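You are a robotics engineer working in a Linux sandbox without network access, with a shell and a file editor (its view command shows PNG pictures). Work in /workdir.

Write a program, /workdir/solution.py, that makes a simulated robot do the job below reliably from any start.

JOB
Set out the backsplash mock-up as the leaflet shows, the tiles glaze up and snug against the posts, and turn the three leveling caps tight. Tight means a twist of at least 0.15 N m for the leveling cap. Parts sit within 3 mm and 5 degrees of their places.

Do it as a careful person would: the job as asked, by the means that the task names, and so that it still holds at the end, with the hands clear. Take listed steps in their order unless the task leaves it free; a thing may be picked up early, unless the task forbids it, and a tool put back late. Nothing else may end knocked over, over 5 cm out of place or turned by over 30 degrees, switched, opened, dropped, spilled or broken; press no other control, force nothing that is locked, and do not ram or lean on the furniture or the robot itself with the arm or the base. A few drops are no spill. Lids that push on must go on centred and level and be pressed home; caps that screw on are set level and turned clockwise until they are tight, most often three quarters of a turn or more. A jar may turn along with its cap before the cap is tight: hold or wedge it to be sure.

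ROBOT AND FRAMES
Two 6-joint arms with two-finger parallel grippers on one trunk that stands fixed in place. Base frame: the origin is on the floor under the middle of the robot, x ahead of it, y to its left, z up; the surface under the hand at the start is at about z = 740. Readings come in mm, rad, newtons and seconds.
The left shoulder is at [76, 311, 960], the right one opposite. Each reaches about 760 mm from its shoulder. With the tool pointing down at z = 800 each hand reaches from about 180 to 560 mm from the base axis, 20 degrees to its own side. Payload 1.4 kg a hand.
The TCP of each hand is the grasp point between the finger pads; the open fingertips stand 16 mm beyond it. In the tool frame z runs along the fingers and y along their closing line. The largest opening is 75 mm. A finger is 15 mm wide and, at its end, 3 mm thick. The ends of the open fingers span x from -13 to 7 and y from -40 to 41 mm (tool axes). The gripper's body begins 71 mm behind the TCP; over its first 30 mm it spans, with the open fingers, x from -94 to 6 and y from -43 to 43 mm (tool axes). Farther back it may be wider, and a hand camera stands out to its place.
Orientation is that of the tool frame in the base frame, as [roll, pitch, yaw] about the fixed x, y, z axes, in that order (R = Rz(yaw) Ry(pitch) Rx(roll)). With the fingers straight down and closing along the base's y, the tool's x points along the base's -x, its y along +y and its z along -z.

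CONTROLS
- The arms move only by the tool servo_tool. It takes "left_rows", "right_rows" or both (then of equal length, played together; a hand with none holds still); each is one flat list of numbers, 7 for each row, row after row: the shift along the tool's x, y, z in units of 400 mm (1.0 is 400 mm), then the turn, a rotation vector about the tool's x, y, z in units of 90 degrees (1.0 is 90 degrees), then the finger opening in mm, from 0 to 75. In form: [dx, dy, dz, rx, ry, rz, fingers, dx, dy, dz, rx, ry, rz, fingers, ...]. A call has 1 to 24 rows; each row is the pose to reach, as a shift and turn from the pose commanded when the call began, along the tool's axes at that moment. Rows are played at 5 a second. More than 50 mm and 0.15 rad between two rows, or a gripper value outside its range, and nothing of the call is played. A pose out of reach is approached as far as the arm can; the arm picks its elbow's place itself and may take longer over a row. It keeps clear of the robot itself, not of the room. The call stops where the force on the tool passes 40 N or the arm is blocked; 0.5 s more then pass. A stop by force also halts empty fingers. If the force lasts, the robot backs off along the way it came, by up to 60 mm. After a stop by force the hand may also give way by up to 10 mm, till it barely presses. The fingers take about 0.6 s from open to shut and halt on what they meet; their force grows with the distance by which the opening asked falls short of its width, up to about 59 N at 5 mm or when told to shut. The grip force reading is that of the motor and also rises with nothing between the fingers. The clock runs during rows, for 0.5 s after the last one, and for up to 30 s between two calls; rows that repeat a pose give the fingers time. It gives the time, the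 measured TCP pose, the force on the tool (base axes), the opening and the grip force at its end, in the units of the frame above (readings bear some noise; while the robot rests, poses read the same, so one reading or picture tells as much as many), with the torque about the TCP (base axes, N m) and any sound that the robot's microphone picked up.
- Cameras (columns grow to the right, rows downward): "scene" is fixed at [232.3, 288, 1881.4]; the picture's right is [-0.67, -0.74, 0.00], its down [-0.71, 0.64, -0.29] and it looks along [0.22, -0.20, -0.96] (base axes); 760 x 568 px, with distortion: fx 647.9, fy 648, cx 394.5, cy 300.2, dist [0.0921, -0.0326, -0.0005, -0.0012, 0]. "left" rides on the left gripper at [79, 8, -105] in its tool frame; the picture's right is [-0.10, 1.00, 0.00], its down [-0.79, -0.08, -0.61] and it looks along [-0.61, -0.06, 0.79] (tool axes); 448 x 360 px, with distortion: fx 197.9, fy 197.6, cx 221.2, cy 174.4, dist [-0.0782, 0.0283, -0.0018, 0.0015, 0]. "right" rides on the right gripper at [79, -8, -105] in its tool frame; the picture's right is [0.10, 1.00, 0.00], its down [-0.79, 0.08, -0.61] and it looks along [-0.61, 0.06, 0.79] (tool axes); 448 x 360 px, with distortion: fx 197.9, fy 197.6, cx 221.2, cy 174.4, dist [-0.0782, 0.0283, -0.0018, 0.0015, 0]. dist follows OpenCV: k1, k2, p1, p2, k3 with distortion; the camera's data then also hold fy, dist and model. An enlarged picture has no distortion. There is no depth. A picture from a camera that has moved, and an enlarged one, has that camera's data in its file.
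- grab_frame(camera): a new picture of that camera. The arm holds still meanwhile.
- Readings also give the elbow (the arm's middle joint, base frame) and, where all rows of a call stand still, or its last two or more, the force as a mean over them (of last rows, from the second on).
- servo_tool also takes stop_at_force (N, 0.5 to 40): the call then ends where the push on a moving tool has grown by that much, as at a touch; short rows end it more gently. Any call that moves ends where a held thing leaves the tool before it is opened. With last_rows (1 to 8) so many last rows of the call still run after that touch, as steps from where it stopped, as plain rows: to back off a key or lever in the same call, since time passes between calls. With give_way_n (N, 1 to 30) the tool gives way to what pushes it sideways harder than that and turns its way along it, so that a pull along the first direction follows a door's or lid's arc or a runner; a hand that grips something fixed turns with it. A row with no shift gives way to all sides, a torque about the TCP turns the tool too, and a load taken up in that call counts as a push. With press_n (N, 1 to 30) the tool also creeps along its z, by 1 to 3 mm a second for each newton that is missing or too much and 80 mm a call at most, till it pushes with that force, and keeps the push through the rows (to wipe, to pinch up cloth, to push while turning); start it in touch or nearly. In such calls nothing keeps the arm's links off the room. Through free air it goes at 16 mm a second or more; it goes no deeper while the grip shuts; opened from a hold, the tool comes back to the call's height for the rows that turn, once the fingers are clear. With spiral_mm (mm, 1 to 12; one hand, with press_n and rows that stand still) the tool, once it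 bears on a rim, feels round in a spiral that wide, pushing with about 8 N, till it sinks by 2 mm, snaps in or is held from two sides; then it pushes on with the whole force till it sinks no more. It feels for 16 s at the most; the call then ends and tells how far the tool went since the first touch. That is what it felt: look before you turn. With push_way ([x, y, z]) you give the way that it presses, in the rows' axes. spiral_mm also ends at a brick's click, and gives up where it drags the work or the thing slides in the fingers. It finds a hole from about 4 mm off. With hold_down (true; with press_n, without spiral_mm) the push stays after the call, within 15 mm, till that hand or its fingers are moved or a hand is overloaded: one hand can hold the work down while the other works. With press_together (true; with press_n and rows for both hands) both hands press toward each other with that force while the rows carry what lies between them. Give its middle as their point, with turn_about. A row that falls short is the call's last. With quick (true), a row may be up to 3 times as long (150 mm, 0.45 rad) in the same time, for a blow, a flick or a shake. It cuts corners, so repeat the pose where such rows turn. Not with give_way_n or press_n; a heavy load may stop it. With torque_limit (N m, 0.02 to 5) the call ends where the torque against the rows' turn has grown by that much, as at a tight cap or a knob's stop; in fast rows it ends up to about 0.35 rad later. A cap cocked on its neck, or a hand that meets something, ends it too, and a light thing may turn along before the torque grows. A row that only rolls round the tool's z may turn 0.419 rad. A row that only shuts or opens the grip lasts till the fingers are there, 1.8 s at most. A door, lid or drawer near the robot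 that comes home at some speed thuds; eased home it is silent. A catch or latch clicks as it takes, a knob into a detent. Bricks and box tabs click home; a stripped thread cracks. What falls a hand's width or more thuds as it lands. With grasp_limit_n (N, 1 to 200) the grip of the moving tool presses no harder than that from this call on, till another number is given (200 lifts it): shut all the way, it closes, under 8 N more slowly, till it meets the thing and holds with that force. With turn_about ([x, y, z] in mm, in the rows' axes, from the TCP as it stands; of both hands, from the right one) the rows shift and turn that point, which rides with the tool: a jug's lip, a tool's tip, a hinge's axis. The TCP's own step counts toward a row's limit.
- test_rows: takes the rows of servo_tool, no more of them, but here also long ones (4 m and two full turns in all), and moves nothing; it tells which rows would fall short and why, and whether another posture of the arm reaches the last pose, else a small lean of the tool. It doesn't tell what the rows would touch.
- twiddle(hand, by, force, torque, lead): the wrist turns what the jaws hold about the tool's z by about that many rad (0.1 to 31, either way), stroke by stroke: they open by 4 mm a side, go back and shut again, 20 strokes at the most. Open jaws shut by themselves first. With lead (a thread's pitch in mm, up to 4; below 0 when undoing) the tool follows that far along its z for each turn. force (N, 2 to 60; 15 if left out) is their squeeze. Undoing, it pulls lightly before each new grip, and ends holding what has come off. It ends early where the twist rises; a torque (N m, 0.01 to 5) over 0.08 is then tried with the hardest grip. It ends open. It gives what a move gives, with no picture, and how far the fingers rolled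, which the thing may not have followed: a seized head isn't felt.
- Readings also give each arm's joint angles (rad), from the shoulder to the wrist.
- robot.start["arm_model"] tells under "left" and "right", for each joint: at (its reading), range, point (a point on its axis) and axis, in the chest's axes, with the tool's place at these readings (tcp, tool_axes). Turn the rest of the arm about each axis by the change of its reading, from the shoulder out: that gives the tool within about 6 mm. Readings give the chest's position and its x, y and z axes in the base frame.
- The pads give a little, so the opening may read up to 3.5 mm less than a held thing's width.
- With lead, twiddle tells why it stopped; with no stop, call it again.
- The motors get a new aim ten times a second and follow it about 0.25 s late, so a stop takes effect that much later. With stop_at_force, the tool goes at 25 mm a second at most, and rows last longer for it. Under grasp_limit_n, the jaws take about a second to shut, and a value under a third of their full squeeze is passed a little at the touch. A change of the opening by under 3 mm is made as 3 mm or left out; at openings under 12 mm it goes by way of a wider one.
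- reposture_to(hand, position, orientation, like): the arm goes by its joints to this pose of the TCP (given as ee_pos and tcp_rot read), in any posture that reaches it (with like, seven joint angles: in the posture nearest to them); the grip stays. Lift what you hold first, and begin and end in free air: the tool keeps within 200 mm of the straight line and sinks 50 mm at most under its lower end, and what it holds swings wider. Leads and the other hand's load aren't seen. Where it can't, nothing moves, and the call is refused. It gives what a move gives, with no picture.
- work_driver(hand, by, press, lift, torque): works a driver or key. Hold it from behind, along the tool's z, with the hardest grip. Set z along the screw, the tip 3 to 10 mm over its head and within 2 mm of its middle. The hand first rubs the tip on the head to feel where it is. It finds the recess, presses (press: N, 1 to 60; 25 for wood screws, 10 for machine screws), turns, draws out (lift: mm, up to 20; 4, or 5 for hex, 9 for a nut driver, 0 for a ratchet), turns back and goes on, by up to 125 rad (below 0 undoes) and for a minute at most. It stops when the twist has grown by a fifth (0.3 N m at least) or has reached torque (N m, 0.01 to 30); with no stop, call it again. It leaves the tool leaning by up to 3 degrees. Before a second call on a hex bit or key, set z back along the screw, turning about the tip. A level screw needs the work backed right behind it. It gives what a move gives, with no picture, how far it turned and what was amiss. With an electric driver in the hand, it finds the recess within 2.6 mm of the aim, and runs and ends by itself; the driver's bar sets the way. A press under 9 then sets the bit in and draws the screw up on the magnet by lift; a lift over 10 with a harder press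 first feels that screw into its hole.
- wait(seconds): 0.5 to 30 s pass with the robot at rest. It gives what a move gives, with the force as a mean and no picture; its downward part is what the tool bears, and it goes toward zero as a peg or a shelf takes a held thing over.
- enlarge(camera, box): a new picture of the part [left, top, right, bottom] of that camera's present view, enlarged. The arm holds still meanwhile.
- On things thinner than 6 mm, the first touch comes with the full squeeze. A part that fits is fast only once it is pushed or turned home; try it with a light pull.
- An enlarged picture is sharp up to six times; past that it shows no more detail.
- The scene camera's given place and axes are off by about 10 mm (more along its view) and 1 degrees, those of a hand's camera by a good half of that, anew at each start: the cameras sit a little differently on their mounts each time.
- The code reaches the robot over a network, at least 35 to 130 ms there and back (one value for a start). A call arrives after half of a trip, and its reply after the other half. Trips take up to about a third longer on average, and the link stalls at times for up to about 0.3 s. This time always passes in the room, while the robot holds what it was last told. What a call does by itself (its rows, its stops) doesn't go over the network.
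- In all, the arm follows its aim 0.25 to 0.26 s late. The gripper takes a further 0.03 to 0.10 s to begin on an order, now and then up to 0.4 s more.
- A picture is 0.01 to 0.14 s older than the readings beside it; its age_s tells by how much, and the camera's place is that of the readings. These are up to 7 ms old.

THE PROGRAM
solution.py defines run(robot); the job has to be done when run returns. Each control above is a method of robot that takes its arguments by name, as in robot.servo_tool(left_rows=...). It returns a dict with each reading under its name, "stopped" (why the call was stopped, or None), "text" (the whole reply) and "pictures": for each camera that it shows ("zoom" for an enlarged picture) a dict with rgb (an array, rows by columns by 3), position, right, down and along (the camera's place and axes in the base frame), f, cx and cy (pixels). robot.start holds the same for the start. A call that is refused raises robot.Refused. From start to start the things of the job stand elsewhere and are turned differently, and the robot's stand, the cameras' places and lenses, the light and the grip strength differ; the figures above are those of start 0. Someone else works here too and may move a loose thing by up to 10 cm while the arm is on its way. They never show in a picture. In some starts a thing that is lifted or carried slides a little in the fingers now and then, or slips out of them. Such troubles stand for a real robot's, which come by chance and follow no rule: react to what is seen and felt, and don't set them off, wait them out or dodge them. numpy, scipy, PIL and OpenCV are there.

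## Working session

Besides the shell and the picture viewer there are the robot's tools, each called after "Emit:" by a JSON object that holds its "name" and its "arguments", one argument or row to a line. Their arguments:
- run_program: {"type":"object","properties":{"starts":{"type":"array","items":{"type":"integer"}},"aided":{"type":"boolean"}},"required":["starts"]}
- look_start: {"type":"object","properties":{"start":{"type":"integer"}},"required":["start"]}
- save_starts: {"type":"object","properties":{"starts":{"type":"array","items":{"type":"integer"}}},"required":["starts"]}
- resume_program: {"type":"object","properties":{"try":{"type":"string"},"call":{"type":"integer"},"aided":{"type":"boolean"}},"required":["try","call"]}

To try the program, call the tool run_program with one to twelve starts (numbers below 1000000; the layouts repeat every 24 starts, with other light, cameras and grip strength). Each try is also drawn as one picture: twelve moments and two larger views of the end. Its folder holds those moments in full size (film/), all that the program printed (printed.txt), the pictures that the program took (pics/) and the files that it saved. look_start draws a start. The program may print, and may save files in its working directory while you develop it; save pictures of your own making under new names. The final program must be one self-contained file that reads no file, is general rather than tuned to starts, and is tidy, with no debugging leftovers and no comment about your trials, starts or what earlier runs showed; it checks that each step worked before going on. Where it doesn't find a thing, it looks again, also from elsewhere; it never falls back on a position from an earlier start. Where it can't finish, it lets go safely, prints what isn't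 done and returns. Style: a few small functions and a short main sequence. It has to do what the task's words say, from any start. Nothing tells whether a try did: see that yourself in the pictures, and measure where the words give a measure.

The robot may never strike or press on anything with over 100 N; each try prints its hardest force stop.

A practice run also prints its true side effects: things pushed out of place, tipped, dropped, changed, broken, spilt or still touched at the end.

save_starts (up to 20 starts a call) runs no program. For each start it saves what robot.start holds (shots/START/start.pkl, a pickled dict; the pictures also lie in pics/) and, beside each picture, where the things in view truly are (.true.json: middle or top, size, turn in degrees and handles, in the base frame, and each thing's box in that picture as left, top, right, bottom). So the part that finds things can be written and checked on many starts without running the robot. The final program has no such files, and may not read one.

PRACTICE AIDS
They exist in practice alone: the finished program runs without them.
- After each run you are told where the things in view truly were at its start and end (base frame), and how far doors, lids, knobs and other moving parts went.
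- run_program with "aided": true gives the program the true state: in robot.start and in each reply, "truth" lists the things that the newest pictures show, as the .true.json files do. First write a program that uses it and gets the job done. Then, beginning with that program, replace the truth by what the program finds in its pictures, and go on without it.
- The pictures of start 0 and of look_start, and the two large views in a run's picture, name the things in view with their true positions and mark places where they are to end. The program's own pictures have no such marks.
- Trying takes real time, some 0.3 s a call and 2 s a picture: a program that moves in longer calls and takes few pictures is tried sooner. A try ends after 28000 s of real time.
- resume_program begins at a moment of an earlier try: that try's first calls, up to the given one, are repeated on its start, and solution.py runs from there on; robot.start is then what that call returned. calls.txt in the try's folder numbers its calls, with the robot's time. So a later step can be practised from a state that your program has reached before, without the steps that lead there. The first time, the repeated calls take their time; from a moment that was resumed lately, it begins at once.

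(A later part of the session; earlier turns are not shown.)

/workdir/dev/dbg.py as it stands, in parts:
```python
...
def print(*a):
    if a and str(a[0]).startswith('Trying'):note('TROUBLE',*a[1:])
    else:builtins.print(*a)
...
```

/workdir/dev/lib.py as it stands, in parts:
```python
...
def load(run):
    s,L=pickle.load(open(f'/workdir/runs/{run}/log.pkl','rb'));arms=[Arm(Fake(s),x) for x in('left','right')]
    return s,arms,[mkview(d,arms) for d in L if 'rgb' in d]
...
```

```bash
cd /workdir/dev; cat src/40_vision* src/42_map* src/44_calib*
```

```text
# ---------------------------------------------------------------- pictures and edge fitting

PICTURE = np.array([448, 360])


class View:
    """A picture from a hand camera, enlarged round a point if one is given."""

    def __init__(self, arm, point=None, zoom=1.0):
        self.arm, self.q, self.sense, self.width = arm, arm.q, arm.sense, arm.width
        half = PICTURE / zoom / 2
        middle = half
        if point is not None:
            x, y, z = carry(inv(self.pose), [point])[0]
            camera = arm.robot.start['pictures'][arm.side]
            middle = np.array([camera['cx'], camera['cy']]) + camera['f'] * np.array([x, y]) / max(z, 1)
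        middle = np.clip(middle, half, PICTURE - half)
        crop = np.append(middle - half, middle + half).round().astype(int).tolist()
        picture = arm.robot.enlarge(camera=arm.side, box=crop)['pictures']['zoom']
        self.rgb = picture['rgb'].astype(np.float32)
        self.f, self.centre = picture['f'], np.array([picture['cx'], picture['cy']])

    @property
    def tool(self):
        return self.arm.true_pose(self.q, self.sense)

    @property
    def pose(self):
        return self.tool @ self.arm.camera

    def pixels(self, points):
        """Where points given in the camera's frame show."""
        return self.centre + self.f * points[..., :2] / np.maximum(points[..., 2:], 1)

    def shows(self, points, others=(), margin=2.0, hidden_by=1.0):
        """Which points given in the camera's frame are in the picture with nothing in front."""
        pixels = self.pixels(points)
        seen = np.all((pixels > 3) & (pixels < PICTURE - 4), 1) & (points[:, 2] > 20)
        starts = points * (1 - 4 / norm(points, axis=1, keepdims=True))
        screens = [(self.arm.camera, finger_solids(self.width) + HAND_BODY, margin)]
        screens += [(inv(thing.pose) @ self.pose, thing.solids, hidden_by) for thing in others]
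        for camera, solids, grown in screens:
            for solid in solids:
                seen[seen] = ~solid.hides(carry(camera, starts[seen]), camera[:3, 3], grown)
        return seen


def sample_lines(ends, spacing):
    """Points along lines, the direction at each, and the number of its line."""
    way = ends[:, 1] - ends[:, 0]
    counts = np.ceil(norm(way, axis=1) / spacing).astype(int)
    line = np.repeat(np.arange(len(ends)), counts)
    share = np.concatenate([(np.arange(count) + 0.5) / count for count in counts])
    return ends[line, 0] + share[:, None] * way[line], way[line] / norm(way[line], axis=1, keepdims=True), line


def outline(solids, eye, spacing):
    """Points on the silhouette of solids, with directions that have the inside on their left."""
    found = []
    for solid in solids:
        facing = ((eye - solid.edges[:, :1]) * solid.edges[:, 2:]).sum(2) > 0
        rim = solid.edges[facing[:, 0] != facing[:, 1]]
        points, ways, _ = sample_lines(rim[:, :2], spacing)
        ways *= np.sign((np.cross(ways, points - eye) * (solid.corners.mean(0) - points)).sum(1))[:, None]
        free = np.ones(len(points), bool)
        for other in solids:
            if other is not solid:
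                free &= ~other.hides(2 * points - eye, eye, 0.2)
        found.append(np.hstack([points, ways])[free])
    return np.hsplit(np.vstack(found), 2)


def trace_edges(view, image, points, ways, radius, thin):
    """Looks across each expected edge, or thin dark line, for the real one."""
    pixels = view.pixels(points)
    along = view.pixels(points + 0.2 * ways) - pixels
    along /= norm(along, axis=1, keepdims=True) + 1e-9
    inward = np.column_stack([along[:, 1], -along[:, 0]])
    step = max(0.25, radius / 16)
    offsets = np.arange(-radius - 12 * step, radius + 12.5 * step, step)
    profile = 0
    for aside in (-1.5, 0, 1.5):
        spots = ((pixels + aside * along)[:, None] + offsets[:, None] * inward[:, None]).astype(np.float32)
        profile = profile + cv2.remap(image, spots, None, cv2.INTER_CUBIC, borderMode=cv2.BORDER_REPLICATE) / 3
    response = np.where(thin[:, None], 40 * gaussian_filter1d(profile, 3.5, order=2), 10 * gaussian_filter1d(profile, 3.5, order=1))
    peak = (response * np.exp(-0.5 * (offsets / radius) ** 2))[:, 12:-12].argmax(1) + 12
    rows = np.arange(len(peak))
    for _ in range(3):
        peak += np.sign(response[rows, peak + 1] - response[rows, peak - 1]).astype(int) * (
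            np.maximum(response[rows, peak + 1], response[rows, peak - 1]) > response[rows, peak])
    before, strength, after = (response[rows, peak + k] for k in (-1, 0, 1))
    bend = np.minimum(before - 2 * strength + after, -1e-9)
    found = offsets[peak] + step * np.clip((before - after) / (2 * bend), -1, 1)
    return pixels + found[:, None] * inward, inward, strength


def pixel_rates(view, points, normals, pivot):
    """How fast points move along image normals when they shift and turn with `pivot`."""
    pull = np.column_stack([normals, -(normals * points[:, :2]).sum(1) / points[:, 2]]) * view.f / points[:, 2:]
    return np.hstack([pull @ pivot[:3, :3], np.cross(points - pivot[:3, 3], pull) @ pivot[:3, :3]])


FOCUS = shift(z=130)


class Fit:
    """The pose in which a shape's outline matches a picture best.

    `spread` tells how far the guess may be off, as shifts and turns in the frame `pivot`.
    """

    def __init__(self, view, kind, guess, spread, pivot=None, others=(), search=6.0):
        self.view = view
        power, tint, solids = LOOKS[kind]
        image = (((view.rgb + 10) / 120) ** power - 1) @ np.float32(tint) / power
        camera = view.pose
        pivot = inv(camera) @ (flat(guess, guess[2, 3]) if pivot is None else pivot)
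        lever = inv(pivot) @ inv(camera) @ guess
        step, self.seen, self.score = np.zeros(6), pivot @ lever, 0.0
        scale = view.f / max(abs(self.seen[2, 3] if kind != 'board' else norm(inv(self.seen)[2, 3]) * 1.2), 60)
        finest = max(1.5, 0.7 * scale)
        radii = [r for r in search * scale * 0.6 ** np.arange(8) if r > finest] + [finest, finest]
        for radius in radii:
            points, ways = outline(solids, inv(self.seen)[:3, 3], max(0.7, 3.5 / scale))
            thin = np.zeros(len(points), bool)
            if kind == 'board' and radius < 7 * scale:
                marks = sample_lines(PRINTED_LINES, 3.5 / scale)
                points, ways = np.vstack([points, marks[0]]), np.vstack([ways, marks[1]])
                thin = np.append(thin, np.ones(len(marks[0]), bool))
            keep = view.shows(carry(self.seen, points), others, 2.0 + 0.3 * radius / scale, 3.0 if kind == 'board' else 0.3)
            if keep.sum() < 12:
                return
            points, ways, thin = points[keep], ways[keep], thin[keep]
            goals, normals, strength = trace_edges(view, image, carry(self.seen, points), ways @ self.seen[:3, :3].T, radius, thin)
            trust = np.clip(strength / np.where(thin, 0.04, 0.12), 0, 1) ** 2 * np.where(thin | (kind != 'board'), 1, 0.3)
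            for k in range(6):
                placed = carry(self.seen, points)
                miss = ((goals - view.pixels(placed)) * normals).sum(1)
                sigma = max(0.3 * finest, 0.5 * radius * 0.75 ** k)
                weight = trust / (1 + (miss / sigma) ** 2 / 2) ** 2 / sigma ** 2 / 4
                rates = pixel_rates(view, placed, normals, pivot @ shift(*step[:3]))
                stiffness = np.diag(1 / np.square(spread))
                step += np.linalg.solve(rates.T * weight @ rates + stiffness, rates.T @ (weight * miss) - stiffness @ step)
                self.seen = pivot @ to_pose(step) @ lever
        rates = pixel_rates(view, placed, normals, FOCUS)
        self.information = rates.T * weight @ rates
        self.hits = (np.abs(miss) < finest) & (strength > np.where(thin, 0.015, 0.05))
        side = np.round(np.arctan2(ways[:, 1], ways[:, 0]) / (90 * DEG)) % 4 + 4 * thin
        merit = self.hits * (1 - 0.3 * np.abs(miss) / finest)
        self.score = float(np.mean([merit[side == k].mean() for k in range(8) if (side == k).sum() > 4] or 0))
        self.points, self.goals, self.miss, self.strength, self.thin = points, goals, miss, strength, thin

    @property
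    def pose(self):
        return self.view.pose @ self.seen


def best_fit(view, kind, guesses, *args, enough=0.88, **options):
    """Tries the guesses in turn until one gives a clear match."""
    fits = []
    for guess in guesses:
        fits.append(Fit(view, kind, guess, *args, **options))
        if fits[-1].score > enough:
            break
    return max(fits, key=lambda fit: fit.score)


def around(pose, pitch, rings):
    """Guesses on a level grid round a pose, the nearest first."""
    x, y = grid(*[pitch * np.arange(-rings, rings + 1)] * 2)
    order = np.argsort(np.hypot(x, y))
    return shift(x[order], y[order]) @ pose


def face(x, y, z):
    return box((-x, x), (-y, y), (z - 0.05, z))


# How each thing stands out: a power and a mix of red, green and blue that is high inside, and its outline.
LOOKS = {
    'board': (2.0, (0, 0.25, 0.5), [face(184.7, 79.7, 0)]),
    'teal tile': (1.5, (-0.7, 0.7, 0.7), [face(49.8, 24.8, 9.9)]),
    'cream tile': (3.0, (0.25, 0.25, 0), [face(49.8, 24.8, 9.9)]),
    'half tile': (3.0, (0.25, 0.25, 0), [face(23.8, 24.8, 9.9)]),
    'trim': (3.0, (0, 0.25, 0.25), [face(173.9, 6.87, 11)]),
    'spacer': (1.0, (0, 1, -1), SHAPES['spacer']),
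    'cap': (1.0, (1, -1, 0), SHAPES['cap']),
}


# ---------------------------------------------------------------- a map of the table

CELL = 2.0
MAP = np.stack(np.meshgrid(np.arange(150, 850, CELL), np.arange(-780, 780, CELL), 11, indexing='ij'), -1)[:, :, 0]
TABLE_COLOUR = np.array([0.24, 0.21, 4.38])


def colours(view):
    """Redness, yellowness and brightness against the brown of the table, and where the hand leaves them in view."""
    red, green, blue = np.log(view.rgb + 8).transpose(2, 0, 1)
    image = np.dstack([red - green, green - blue, green])
    brown = np.all(np.abs(image - TABLE_COLOUR) < (0.1, 0.11, 0.55), 2)
    image -= np.median(image[brown], 0) if brown.mean() > 0.05 else TABLE_COLOUR
    rows, columns = grid(np.arange(1.5, PICTURE[1], 4), np.arange(1.5, PICTURE[0], 4))
    rays = np.column_stack([(np.column_stack([columns, rows]) - view.centre) / view.f, np.ones(len(rows))])
    free = cv2.resize(np.uint8(view.shows(400 * rays, margin=6)).reshape(PICTURE[::-1] // 4), red.shape[::-1])
    return np.dstack([image * free[..., None], free]).astype(np.float32)


def mosaic(views, floor):
    """The colours of what lies on a level, from above, blended so that near and steep views count most."""
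    total = np.zeros(MAP.shape[:2] + (4,))
    for view in views:
        camera = view.pose
        points = carry(inv(camera), MAP + floor * UP)
        steepness = (camera[2, 3] - floor) / norm(points, axis=2)
        weight = steepness ** 8 * (points[..., 2] > 30) * (steepness > 0.4)
        total += weight[..., None] * cv2.remap(colours(view), view.pixels(points).astype(np.float32), None, cv2.INTER_LINEAR)
    return (total[..., :3] / np.where(total[..., 3:] > 0, total[..., 3:], np.nan)).transpose(2, 0, 1)


def patches(mask, finest):
    """The outlines, in the table's frame, of the patches of a mask that are at least so many cells wide."""
    mask = cv2.morphologyEx(np.uint8(mask), cv2.MORPH_OPEN, np.ones((finest, finest)))
    contours = cv2.findContours(mask, cv2.RETR_EXTERNAL, cv2.CHAIN_APPROX_NONE)[0]
    return [np.float32(MAP[contour[:, 0, 1], contour[:, 0, 0], :2]) for contour in contours]


def prism(outline, low, high):
    corners = cv2.approxPolyDP(cv2.convexHull(outline), 5, True)[:, 0]
    return Solid([(x, y, z) for x, y in corners for z in (low, high)])


def spot_things(views, floor, known=()):
    """The things on a level whose colour and size show in the views, apart from the known ones."""
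    red, yellow, bright = mosaic(views, floor)
    pale = (red + yellow < -0.22) & (red > -0.3)
    found = []
    for kind, mask, lengths, widths in (
            ('board', pale & (bright > 0.2), (310, 430), (125, 210)),
            ('teal tile', (red < -0.3) & (yellow < -0.1), (82, 125), (38, 72)),
            ('cream tile', pale & (bright > 0.66), (84, 116), (38, 64)),
            ('half tile', pale & (bright > 0.66), (39, 62), (37, 60)),
            ('trim', (red + yellow < -0.25) & (bright > 0.66), (310, 375), (6, 28)),
            ('spacer', (yellow - red > 0.3) & (yellow > 0.1) & (bright > 0.2), (14, 55), (11, 40)),
            ('cap', (red > 0.12) & (red + yellow > 0.25), (28, 85), (24, 55)),
            ('block', (yellow - red > 0.08) & (red > -0.16) & (yellow < 0.22) & (bright > 0.35), (60, 120), (28, 70))):
        mask = cv2.morphologyEx(np.uint8(mask), cv2.MORPH_CLOSE, np.ones((5, 5) if kind == 'block' else (1, 1)))
        for tile in known:
            if 'tile' in tile.kind and tile.slot and kind not in ('spacer', 'cap'):
                cells = (carry(tile.pose, tile.corners) - MAP[0, 0])[:, 1::-1] / CELL
                cv2.fillConvexPoly(mask, cv2.convexHull(np.int32(cells.round())), 0)
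        for patch in patches(mask, 21 if kind == 'board' else 3):
            middle, size, angle = cv2.minAreaRect(patch)
            pose = shift(*middle, BOARD_TOP if kind == 'board' else floor) @ turn(Z, (angle + 90 * (size[1] > size[0])) * DEG)
            sized = lengths[0] < max(size) + CELL < lengths[1] and widths[0] < min(size) + CELL < widths[1]
            if (sized and cv2.contourArea(patch) > 0.55 * size[0] * size[1]
                    and all(norm(thing.place[:2] - middle) > 24 for thing in known if thing.kind == kind)
                    and all(thing.solids[0].depth(pose[:3, 3] + 9 * UP) < 0 for thing in known if thing.kind == 'leaflet')):
                found.append(Thing(kind, pose))
    return found


def read_map(views):
    """The table top, and the things on it."""
    red, yellow, bright = mosaic(views, TABLE)
    brown = (np.abs(red) < 0.11) & (np.abs(yellow) < 0.16) & (bright < 0.4)
    top = prism(max(patches(brown, 15), key=cv2.contourArea), 0, 2000)
    leaflets = [Thing('leaflet', np.eye(4), [prism(patch, TABLE, TABLE + 300)])
                for patch in patches((red + yellow < -0.2) | (red + yellow > 0.25), 11)
                if patch[:, 0].max() > 800 and patch[:, 0].min() > 600 and np.ptp(patch[:, 1]) > 150]
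    return top, leaflets + [thing for thing in spot_things(views, TABLE, leaflets) if top.depth(thing.place) > 10]

# ---------------------------------------------------------------- calibration

def misfits(arm, fits, board, changes):
    """The weighted misfit of an arm's sightings of the board, for each change of its errors and of the board's place."""
    q, sense, seen, information = (np.array(column) for column in zip(*[
        (fit.view.q, fit.view.sense, fit.seen, fit.information) for fit in fits]))
    doubt = inv(information + 1e-4 * np.eye(6)) + np.diag(np.square([0.4, 0.4, 0.4, 0.003, 0.003, 0.003]))
    errors = arm.errors + changes[:, None, :-3]
    boards = board @ shift(changes[:, -3], changes[:, -2]) @ turn(Z, changes[:, -1])
    cameras = arm.true_pose(q, sense, errors) @ arm.lens @ to_pose(errors[..., MOUNT])
    off = to_step(inv(cameras @ FOCUS) @ boards[:, None] @ inv(seen) @ FOCUS)
    return np.einsum('nji,pnj->npi', np.linalg.cholesky(inv(doubt)), off)


def calibrate(arms, fits, board):
    """Improves the errors of both arms and the pose of the board so that all sightings agree."""
    count = len(USUAL_ERRORS)
    changes = np.vstack([np.zeros(count + 3), 1e-5 * np.eye(count + 3)])
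    stiffness = np.concatenate([ERROR_SPREAD, ERROR_SPREAD, np.full(3, 100)]) ** -2.0
    for _ in range(3):
        normal = np.diag(stiffness)
        push = stiffness * np.concatenate([USUAL_ERRORS - arm.errors for arm in arms] + [np.zeros(3)])
        for number, arm in enumerate(arms):
            own = [fit for fit in fits if fit.view.arm is arm]
            free = np.append(np.arange(count) + number * count, 2 * count + np.arange(3))
            for miss, *changed in misfits(arm, own, board.pose, changes) if own else []:
                rates = (np.array(changed) - miss) / 1e-5
                weight = 1 / (1 + miss @ miss / 25)
                normal[np.ix_(free, free)] += weight * rates @ rates.T
                push[free] -= weight * rates @ miss
        change = np.linalg.solve(normal, push)
        for number, arm in enumerate(arms):
            arm.errors = arm.errors + change[number * count:(number + 1) * count]
        board.pose = board.pose @ shift(*change[-3:-1]) @ turn(Z, change[-1])
```

```bash
cd /workdir/dev; cat dbg.py full.py res.py lib.py notes.py tl.py traj.py
```

```text
import pickle,copy,traceback,base64,zlib
np.set_printoptions(precision=1,suppress=True,linewidth=190)
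LOG=[];CK={};LIMIT=[4500]
class Proxy:
    def __init__(s,r,n=0): s.r=r;s.start=dict(r.start,pictures={'left':dict(f=198,cx=222,cy=177),'right':dict(f=198,cx=222,cy=177),**r.start.get('pictures',{})});s.Refused=r.Refused;s.n=n;s.t=0;s.truth=r.start.get('truth')
    def __getattr__(s,k):
        def f(**a):
            if s.t>LIMIT[0]:raise SystemError('time limit')
            rep=getattr(s.r,k)(**a);s.n+=1;s.t=rep.get('time',s.t);s.truth=rep.get('truth',s.truth)
            if k!='enlarge':LOG.append(('call',s.n,k,{x:y for x,y in a.items() if 'rows' not in x},{x:y for x,y in rep.items() if x not in('pictures','truth')}))
            elif 'truth' in rep:LOG.append(('truth',s.n,rep['truth']))
            return rep
        return f
P=[None]
_vi=View.__init__
def _view(s,arm,*a,**k):
    _vi(s,arm,*a,**k);s.n=P[0].n;LOG.append(('view',s.n,dict(side=arm.side,q=s.q,sense=s.sense,width=s.width,f=s.f,centre=s.centre,errors=arm.errors)))
View.__init__=_view
_fi=Fit.__init__
def _fit(s,view,kind,guess,*a,**k):
    _fi(s,view,kind,guess,*a,**k)
    if kind!='board' or s.score>.5:LOG.append(('fit',view.n,kind,s.score,s.seen,guess,s.pose,np.float32(view.pixels(carry(s.seen,s.points))) if s.score else None,getattr(s,'hits',None)))
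Fit.__init__=_fit
_pl=Arm.play
def _play(s,aims,*a,**k):
    r=_pl(s,aims,*a,**k);LOG.append(('aim',P[0].n,s.side,s.aim,s.q,s.sense));return r
Arm.play=_play
def note(*a):
    t=' '.join(f'{x:.2f}' if isinstance(x,float) else str(x) for x in a);LOG.append(('note',P[0].n,f'[{P[0].n} t{P[0].t:.0f}] {t}'))
def st(p): return to_step(p)*[1,1,1,1/DEG,1/DEG,1/DEG]
def checkpoint(b,name):
    CK[name]=(P[0].n,dict(arms=[{k:(b.things.index(v) if k=='held' and v else v) for k,v in vars(a).items() if k not in('robot','reply')} for a in b.arms],top=b.top.corners,
      things=[(t.kind,t.pose,t.solids[0].corners if t.kind=='leaflet' else None,ALL.index(t.slot) if t.slot else None,t.measured) for t in b.things]));CK[name]=pickle.loads(pickle.dumps(CK[name]));note('checkpoint',name)
ALL=FAR_ROW+NEAR_ROW+SPACERS+[TRIM]+CAPS
def restore(robot,ck):
    n,d=ck;P[0].n=n;b=Bench(robot);b.top=Solid(d['top'])
    for k,p,c,s,m in d['things']:
        t=Thing(k,p,None if c is None else [Solid(c)]);t.slot=None if s is None else ALL[s];t.measured=m;b.things.append(t)
    b.board=b.things[0]
    for a,x in zip(b.arms,d['arms']):
        vars(a).update(x)
        if a.held is not None:a.held=b.things[a.held]
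    return b
def harness(robot,f):
    P[0]=Proxy(robot)
    try: f(P[0])
    except Exception: note(traceback.format_exc());print(traceback.format_exc()[-120:])
    pickle.dump((LOG,CK),open('log.pkl','wb'));print('calls',P[0].n,'t',P[0].t)
def resumed(robot):
    def d(ck): return sum(np.abs(Arm(robot,a['side']).q-a['q']).sum() for a in ck[1]['arms'])
    ck=min(CKS.values(),key=d);b=restore(robot,ck);note('resumed',d(ck));return b
def traced(name,show):
    f=globals()[name]
    def g(*a,**k):
        r=f(*a,**k);note(name,*show(r,*a));return r
    globals()[name]=g
def true_of(b,t):
    T=P[0].truth or [];N={'teal tile':'teal sub','cream tile':'cream sub','half tile':'half','spacer':'spacer','trim':'trim','cap':'cap'}[t.kind]
    B=[x for x in T if 'board' in x['name']];C=[x for x in T if N in x['name']]
    if not B or not C:return None
    B=shift(*B[0]['centre'][:2],764)@turn(Z,B[0]['yaw']*DEG);me=inv(b.board.pose)@t.pose
    x=min(C,key=lambda x:norm((inv(B)@shift(*x['centre']))[:2,3]-me[:2,3]));p=inv(B)@shift(*x['centre'])@turn(Z,x['yaw']*DEG)
    return np.array([*(p-me)[:2,3],x['foot_top_z'][0]-764-me[2,3],((yaw_of(p)-yaw_of(me))/DEG+90*(t.kind=='spacer')+90)%180-90,x['tilt']])
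traced('pick',lambda r,b,p:(p.thing.kind,p.arm.side[0],'c',float(p.cost),'lean',round(np.degrees(np.arccos(-p.grasp[2,2]))),'stage' if p.spot is not None else '','w',p.arm.width,st(p.arm.grasp@p.grasp)))
traced('drag',lambda r,b,p:(p.thing.kind,p.arm.side[0],'to',p.spot[:2,3],'got',p.thing.place[:2]))
traced('inspect',lambda r,b,t:(t.slot.kind,t.slot.seat[:2,3].round(),r,'true-me',true_of(b,t)))
_ex=Bench.examine
def _examine(b,t):
    was=t.pose;r=_ex(b,t);d=st(inv(was)@t.pose)
    if not r or norm(d[:2])>6 or (abs(d[5])>3 and 'tile' in t.kind and abs(abs(d[5])-90)>4):note('examine',t.kind,r,t.place[:2],'vs exp',d[[0,1,5]])
    return r
Bench.examine=_examine
_la=Bench.look_again
def _look(b):
    n=len(b.things);_la(b);note('look_again',[(t.kind,t.place[:2].round()) for t in b.things[n:]])
Bench.look_again=_look

import builtins
def print(*a):
    if a and str(a[0]).startswith('Trying'):note('TROUBLE',*a[1:])
    else:builtins.print(*a)
traced('push_home',lambda r,b,t,a:(float(a),))
traced('find_joint',lambda r,*a:(r,))
traced('lower_into',lambda r,b,a,*k:(float(r),(inv(b.board.pose)@a.pose@a.grasp)[:3,3],st(inv(b.board.pose)@a.pose@a.grasp@inv(a.grasp)@inv(k[0]())@b.board.pose)[3:]))
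_mh=Bench.measure_held
def _held(b,a):
    g=a.grasp;r=_mh(b,a);d=st(inv(g)@a.grasp)
    if not r or abs(d).max()>1.5:note('held',r,d)
    return r
Bench.measure_held=_held
_fill=fill
def fill(b,slot,*a):
    BB[0]=b
    if len(CK)==0:note(''.join(t.kind[:2] for t in b.things));checkpoint(b,'stock')
    _fill(b,slot,*a);checkpoint(b,str(ALL.index(slot)))
BB=[None]
def tc(b,t):
    C=min([x for x in P[0].truth or [] if 'cap' in x['name']],key=lambda x:norm(np.array(x['centre'][:2])-t.place[:2]),default=None)
    return () if not C else ('true',C['foot_top_z'][0]-774,C['yaw'],C['tilt'])
_hc=height_of_cap;HS=[]
def height_of_cap(b,a,c):
    h=_hc(b,a,c);HS.append('%.1f'%h+('/%d'%tc(b,c)[1] if tc(b,c) else ''));return h
_bt=bears_twist
def bears_twist(*a):
    r=_bt(*a);HS.append('T' if r else 'f');return r
_ti=tighten
def tighten(b,c):
    try:return _ti(b,c)
    finally:note('tighten',' '.join(HS),*tc(b,c));HS.clear()
STEPS[-1]=(CAPS,start_cap,tighten)
traced('plan_turning',lambda r,*a:(float(r.cost),r.arm.side,len(r.grasp),'lean',round(np.degrees(np.arccos(-r.grasp[0,2,2])))))
_run=run
def run(robot): harness(robot,_run)
# resume the whole job from a checkpoint
class _B(Bench):
    pass
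def _go(robot):
    global Bench
    b=resumed(robot);done=[t.slot for t in b.things if t.slot];b.take_stock=lambda:None;CK['x']=None
    Bench=lambda r:b
    global fill
    f=fill
    fill=lambda b,slot,*a:None if slot in done else f(b,slot,*a)
    _run(robot)
def run(robot): harness(robot,_go)
import glob,pickle,json,sys
from util import mont
for _f in sorted(glob.glob('/workdir/dev/src/*.py')): exec(compile(open(_f).read(),_f,'exec'))
np.set_printoptions(precision=2,suppress=True,linewidth=190)
class Fake:
    def __init__(s,start): s.start=start
def mkview(d,arms):
    v=View.__new__(View);v.arm=arms[d['side']!='left'];v.q=d['q'];v.sense=d['sense'];v.width=d['width'];v.rgb=d['rgb'].astype(np.float32);v.f=d['f'];v.centre=d['centre'];v.tag=d['tag'];v.d=d;return v
def load(run):
    s,L=pickle.load(open(f'/workdir/runs/{run}/log.pkl','rb'));arms=[Arm(Fake(s),x) for x in('left','right')]
    return s,arms,[mkview(d,arms) for d in L if 'rgb' in d]
KIND={'tile mock-up board':'board','cream half tile':'half tile','teal subway tile':'teal tile','cream subway tile':'cream tile','joint spacer':'spacer','edge trim':'trim','leveling cap':'cap'}
def tpose(t): return shift(*t['centre'][:2],764 if 'board' in t['name'] else 740)@turn(Z,t['yaw']*DEG)
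def truth(s): return [Thing(KIND[t['name']],tpose(t)) for t in {(t['name'],tuple(t['centre'])):t for t in s['truth']}.values()]
def show(v,fits=(),k=2,gam=.8):
    im=cv2.resize(np.uint8(255*(v.rgb/255)**gam),None,fx=k,fy=k,interpolation=cv2.INTER_CUBIC)
    for f in fits:
        if not hasattr(f,'points'):continue
        for p,h in zip(v.pixels(carry(f.seen,f.points)),f.hits): cv2.circle(im,tuple(np.int32((p+.5)*k)),0 if k<2 else 1,(0,255,0) if h else (255,0,255),-1)
    return im
def replay(run):
    d=glob.glob(f'/workdir/runs/{run}')[0];L,CK=pickle.load(open(d+'/log.pkl','rb'));s=pickle.load(open('/workdir/shots/0/start.pkl','rb'))
    vs=[l for l in L if l[0]=='view'];files=sorted(glob.glob(d+'/pics/*_zoom.png'),key=lambda f:int(f.split('/')[-1].split('_')[0]))[-len(vs):]
    def get(n):
        i=[l[1] for l in vs].index(n);x=vs[i][2];a=Arm(Fake(s),x['side']);a.errors=x['errors'];a.q,a.sense,a.width=x['q'],x['sense'],x['width']
        v=mkview(dict(x,rgb=cv2.cvtColor(cv2.imread(files[i]),cv2.COLOR_BGR2RGB),tag=n),[a,a]);v.n=n;return v
    return L,CK,get
def st(p): return to_step(p)*[1,1,1,1/DEG,1/DEG,1/DEG]
def from_ck(run,name):
    ALL=FAR_ROW+NEAR_ROW+SPACERS+[TRIM]+CAPS
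    n,d=pickle.load(open(f'/workdir/runs/{run}/log.pkl','rb'))[1][name];b=Bench(Fake(pickle.load(open('/workdir/shots/0/start.pkl','rb'))));b.top=Solid(d['top'])
    for k,p,c,s,m in d['things']:
        t=Thing(k,p,None if c is None else [Solid(c)]);t.slot=None if s is None else ALL[s];t.measured=m;b.things.append(t)
    b.board=b.things[0]
    for a,x in zip(b.arms,d['arms']):vars(a).update(x)
    return b
import pickle,sys,glob
for r in sys.argv[1:]:
  for d in sorted(glob.glob(f'/workdir/runs/{r}*')):
    print('==',d)
    for l in pickle.load(open(d+'/log.pkl','rb'))[0]:
        if l[0]=='note' and 'checkpoint' not in l[2]:print(' '.join(l[2].split())[-260:])
        elif l[0]=='call' and (l[4]['stopped'] or 'out of reach' in l[4]['text']):print('  STOP',l[1],l[4]['stopped'],'' if l[4]['stopped'] else [x for x in l[4]['text'].split('\n') if 'out of reach' in x][0][-110:])
import pickle,sys,glob
L=pickle.load(open(glob.glob(f'/workdir/runs/{sys.argv[1]}')[0]+'/log.pkl','rb'))[0];a,b=map(int,sys.argv[2:4]);last=None
for l in L:
    if l[0]=='truth' and a<=l[1]<=b:
        x=[(t['centre'],t['yaw'],t['tilt']) for t in l[2] if sys.argv[4] in t['name']]
        if x!=last:print(l[1],x)
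        last=x
from lib import *
d=glob.glob(f'/workdir/runs/{sys.argv[1]}')[0];L,CK=pickle.load(open(d+'/log.pkl','rb'));a0,a1=map(int,sys.argv[2:4])
s=pickle.load(open('/workdir/shots/0/start.pkl','rb'));arms=[Arm(Fake(s),x) for x in('left','right')];B=shift(z=740);side=0
A={l[1]:l for l in L if l[0]=='aim'}
for l in L:
    if l[0]=='call' and l[1] in A:side=int(A[l[1]][2]=='right')
    if l[0]=='view':side=int(l[2]['side']=='right');arms[side].errors=l[2]['errors']
    if l[0]=='fit' and l[2]=='board' and l[3]>.78:B=l[6]
    if a0<=l[1]<=a1:
        if l[0]=='call':
            a=arms[side];a.read(l[4]);T=inv(B)@a.true_pose(a.q);r=l[4]
            print(l[1],l[3] or '',round(r['time']),a.side[0],'tcp',T[:3,3].round(1),'z',T[:3,2],'e',((A[l[1]][3]-A[l[1]][4])/DEG).round(1) if l[1] in A else '','F',(B[:3,:3].T@r[a.side+'_contact_force']).round(1),'w',a.width,'q',a.q,(r['stopped'] or '')[:70])
        if l[0]=='fit':print('   fit',l[2],round(l[3],2),(to_step(inv(l[5])@l[6])*[1,1,1,57,57,57]).round(1),(inv(B)@l[6])[:3,3].round(1))
        if l[0]=='note':print('  ',l[2][:150])
```

```bash
cd /workdir/dev; ls /workdir/runs | tr '\n' ' '; echo; python3 notes.py 01 02 03 2>/dev/null | grep -E "^==|not in the fingers|left the tool|held (True|False)" | cut -c1-170 | awk '/^==/{h=$0;next}{if(h){print h;h=""};print}' | head -120
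```

```text
002_start0 004_start0 005_start0 005_start10 005_start3 006_start0 006_start25 007_start0 008_start26 009_start0 009_start10 009_start3 009_start4 009_start5 009_start9 010_start9 011_start0 011_start9 012_start0 012_start4 013_start1 013_start3 013_start7 013_start9 014_start0 015_start0 016_start0 017_start1 017_start3 017_start7 017_start9 018_start0 019_start0 020_start0 020_start2 020_start3 020_start4 020_start7 020_start9 021_start0 022_start0 023_start0 024_start0 025_start0 026_start0 027_start0 028_start0 029_start0 030_start0 031_start1 031_start3 032_start1 032_start2 032_start3 032_start4 
== /workdir/runs/013_start9
 "solution.py", line 1200, in fetch pick(b,p);note('held w',p.arm.width,st(p.arm.grasp@p.grasp)) ~~~~^^^^^ File "solution.py", line 1047, in pick raise Trouble('the %s is
== /workdir/runs/017_start3
  STOP 110 stopped in row 7 (left hand): the held thing left the tool; the commanded pose is now the measured one 
== /workdir/runs/017_start9
[154 t302] TROUBLE the teal tile is not in the fingers
h, plan) ~~~~^^^^^^^^^^^^^ File "solution.py", line 1276, in g r=f(*a,**k);note(name,*show(r,*a));return r File "solution.py", line 1103, in pick raise Trouble('the %s is
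== /workdir/runs/020_start0
  STOP 336 stopped in row 6 (right hand): the held thing left the tool; the commanded pose is now the measured one 
[336 t661] TROUBLE the teal tile is not in the fingers
== /workdir/runs/029_start0
[557 t1067] held False [ 0. -0. 0. -0. -0. 0.]
== /workdir/runs/031_start3
[156 t302] held False [ 0. 0. 0. 0. -0. -0.]
[239 t485] held True [ 0.1 -0.7 -1.7 -0.5 -0.2 0.4]
[262 t523] held True [ 1.7 -0.5 -2.8 0.1 0.3 0.7]
== /workdir/runs/032_start1
[166 t316] held True [-1.5 -0.4 0.8 -0. -0. -0.1]
[244 t463] held True [ 0.2 -0.6 2.1 -0.1 -0.5 -1.2]
[404 t714] held False [0. 0. 0. 0. 0. 0.]
== /workdir/runs/032_start2
[176 t356] held True [ 1.7 -0.1 -1. -0.1 0.1 -0.1]
[270 t524] held False [ 0. -0. 0. -0. -0. 0.]
[384 t717] held True [ 0.4 0.3 1.6 -0.2 -2.5 -0.7]
[387 t720] held True [-0.4 0. -1.4 0.2 2. -0.1]
[460 t871] held True [-3.4 -1.8 2.5 -1.7 -1.1 -0.4]
== /workdir/runs/032_start3
[163 t312] held True [ 0.1 -0.9 -1.6 -1.3 -0.3 0.1]
[241 t470] held True [-0.2 -0.4 -1.9 -0.3 -0.4 0.3]
[266 t511] held True [ 1.7 -0.1 -2.6 0.2 0.1 1.1]
[399 t737] held True [ 0.9 -0.4 -2.6 0.2 0.4 0.5]
== /workdir/runs/032_start4
[113 t234] held False [ 0. 0. 0. 0. -0. 0.]
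```

```bash
cd /workdir/dev; python3 - <<'E'
import json,glob
for k in (4,0):
    seen={}
    for f in glob.glob(f'/workdir/shots/{k}/pics/*.true.json'):
        d=json.load(open(f))
        d=d if isinstance(d,list) else d.get('things',d)
        for t in d: seen[(t['name'],tuple(t['centre']))]=t
    for t in seen.values(): print(k,{a:b for a,b in t.items() if a not in('box',)})
E
```

```text
4 {'name': 'tile mock-up board', 'centre': [489.0, -131.0, 769.0], 'size': [370.0, 160.0, 58.0], 'yaw': -94.0, 'tilt': 0, 'foot_top_z': [740.0, 798.0]}
4 {'name': 'cream half tile', 'centre': [625.0, -418.0, 745.0], 'size': [48.0, 50.0, 10.0], 'yaw': 7.0, 'tilt': 0, 'foot_top_z': [740.0, 750.0]}
4 {'name': 'teal subway tile', 'centre': [318.0, 44.0, 745.0], 'size': [100.0, 50.0, 10.0], 'yaw': -92.0, 'tilt': 0, 'foot_top_z': [740.0, 750.0]}
4 {'name': 'teal subway tile', 'centre': [532.0, 404.0, 745.0], 'size': [100.0, 50.0, 10.0], 'yaw': -107.0, 'tilt': 0, 'foot_top_z': [740.0, 750.0]}
4 {'name': 'cream half tile', 'centre': [513.0, -560.0, 745.0], 'size': [48.0, 50.0, 10.0], 'yaw': -31.0, 'tilt': 0, 'foot_top_z': [740.0, 750.0]}
4 {'name': 'teal subway tile', 'centre': [647.0, 248.0, 745.0], 'size': [100.0, 50.0, 10.0], 'yaw': 6.0, 'tilt': 0, 'foot_top_z': [740.0, 750.0]}
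4 {'name': 'cream subway tile', 'centre': [440.0, 139.0, 745.0], 'size': [100.0, 50.0, 10.0], 'yaw': 83.0, 'tilt': 0, 'foot_top_z': [740.0, 750.0]}
4 {'name': 'teal subway tile', 'centre': [308.0, 255.0, 745.0], 'size': [100.0, 50.0, 10.0], 'yaw': -90.0, 'tilt': 0, 'foot_top_z': [740.0, 750.0]}
4 {'name': 'joint spacer', 'centre': [665.0, -502.0, 752.0], 'size': [20.0, 20.0, 25.0], 'yaw': -22.0, 'tilt': 0, 'foot_top_z': [740.0, 765.0]}
4 {'name': 'joint spacer', 'centre': [439.0, -376.0, 749.0], 'size': [20.0, 20.0, 25.0], 'yaw': -169.0, 'tilt': 106, 'foot_top_z': [736.0, 762.0]}
4 {'name': 'edge trim', 'centre': [688.0, -291.0, 745.0], 'size': [348.0, 14.0, 11.0], 'yaw': -86.0, 'tilt': 0, 'foot_top_z': [740.0, 751.0]}
4 {'name': 'leveling cap', 'centre': [263.0, -218.0, 757.0], 'size': [36.0, 36.0, 35.0], 'yaw': 99.0, 'tilt': 0, 'foot_top_z': [740.0, 775.0]}
4 {'name': 'leveling cap', 'centre': [440.0, -468.0, 757.0], 'size': [36.0, 36.0, 35.0], 'yaw': 47.0, 'tilt': 0, 'foot_top_z': [740.0, 775.0]}
4 {'name': 'leveling cap', 'centre': [388.0, -564.0, 757.0], 'size': [36.0, 36.0, 35.0], 'yaw': -13.0, 'tilt': 0, 'foot_top_z': [740.0, 775.0]}
0 {'name': 'tile mock-up board', 'centre': [477.0, 31.0, 769.0], 'size': [370.0, 160.0, 58.0], 'yaw': -95.0, 'tilt': 0, 'foot_top_z': [740.0, 798.0]}
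0 {'name': 'cream half tile', 'centre': [697.0, -362.0, 745.0], 'size': [48.0, 50.0, 10.0], 'yaw': -111.0, 'tilt': 0, 'foot_top_z': [740.0, 750.0]}
0 {'name': 'teal subway tile', 'centre': [284.0, 285.0, 745.0], 'size': [100.0, 50.0, 10.0], 'yaw': -13.0, 'tilt': 0, 'foot_top_z': [740.0, 750.0]}
0 {'name': 'teal subway tile', 'centre': [610.0, 473.0, 745.0], 'size': [100.0, 50.0, 10.0], 'yaw': -100.0, 'tilt': 0, 'foot_top_z': [740.0, 750.0]}
0 {'name': 'cream half tile', 'centre': [477.0, -342.0, 745.0], 'size': [48.0, 50.0, 10.0], 'yaw': -80.0, 'tilt': 0, 'foot_top_z': [740.0, 750.0]}
0 {'name': 'teal subway tile', 'centre': [642.0, 271.0, 745.0], 'size': [100.0, 50.0, 10.0], 'yaw': 9.0, 'tilt': 0, 'foot_top_z': [740.0, 750.0]}
0 {'name': 'cream subway tile', 'centre': [499.0, 312.0, 745.0], 'size': [100.0, 50.0, 10.0], 'yaw': -57.0, 'tilt': 0, 'foot_top_z': [740.0, 750.0]}
0 {'name': 'teal subway tile', 'centre': [496.0, 516.0, 745.0], 'size': [100.0, 50.0, 10.0], 'yaw': -154.0, 'tilt': 0, 'foot_top_z': [740.0, 750.0]}
0 {'name': 'joint spacer', 'centre': [687.0, -270.0, 752.0], 'size': [20.0, 20.0, 25.0], 'yaw': -119.0, 'tilt': 0, 'foot_top_z': [740.0, 765.0]}
0 {'name': 'joint spacer', 'centre': [308.0, -391.0, 752.0], 'size': [20.0, 20.0, 25.0], 'yaw': 157.0, 'tilt': 0, 'foot_top_z': [740.0, 765.0]}
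0 {'name': 'edge trim', 'centre': [307.0, -77.0, 745.0], 'size': [348.0, 14.0, 11.0], 'yaw': -102.0, 'tilt': 0, 'foot_top_z': [740.0, 751.0]}
0 {'name': 'leveling cap', 'centre': [391.0, -272.0, 757.0], 'size': [36.0, 36.0, 35.0], 'yaw': 101.0, 'tilt': 0, 'foot_top_z': [740.0, 775.0]}
0 {'name': 'leveling cap', 'centre': [388.0, -363.0, 757.0], 'size': [36.0, 36.0, 35.0], 'yaw': 162.0, 'tilt': 0, 'foot_top_z': [740.0, 775.0]}
0 {'name': 'leveling cap', 'centre': [407.0, -437.0, 757.0], 'size': [36.0, 36.0, 35.0], 'yaw': -70.0, 'tilt': 0, 'foot_top_z': [740.0, 775.0]}
```

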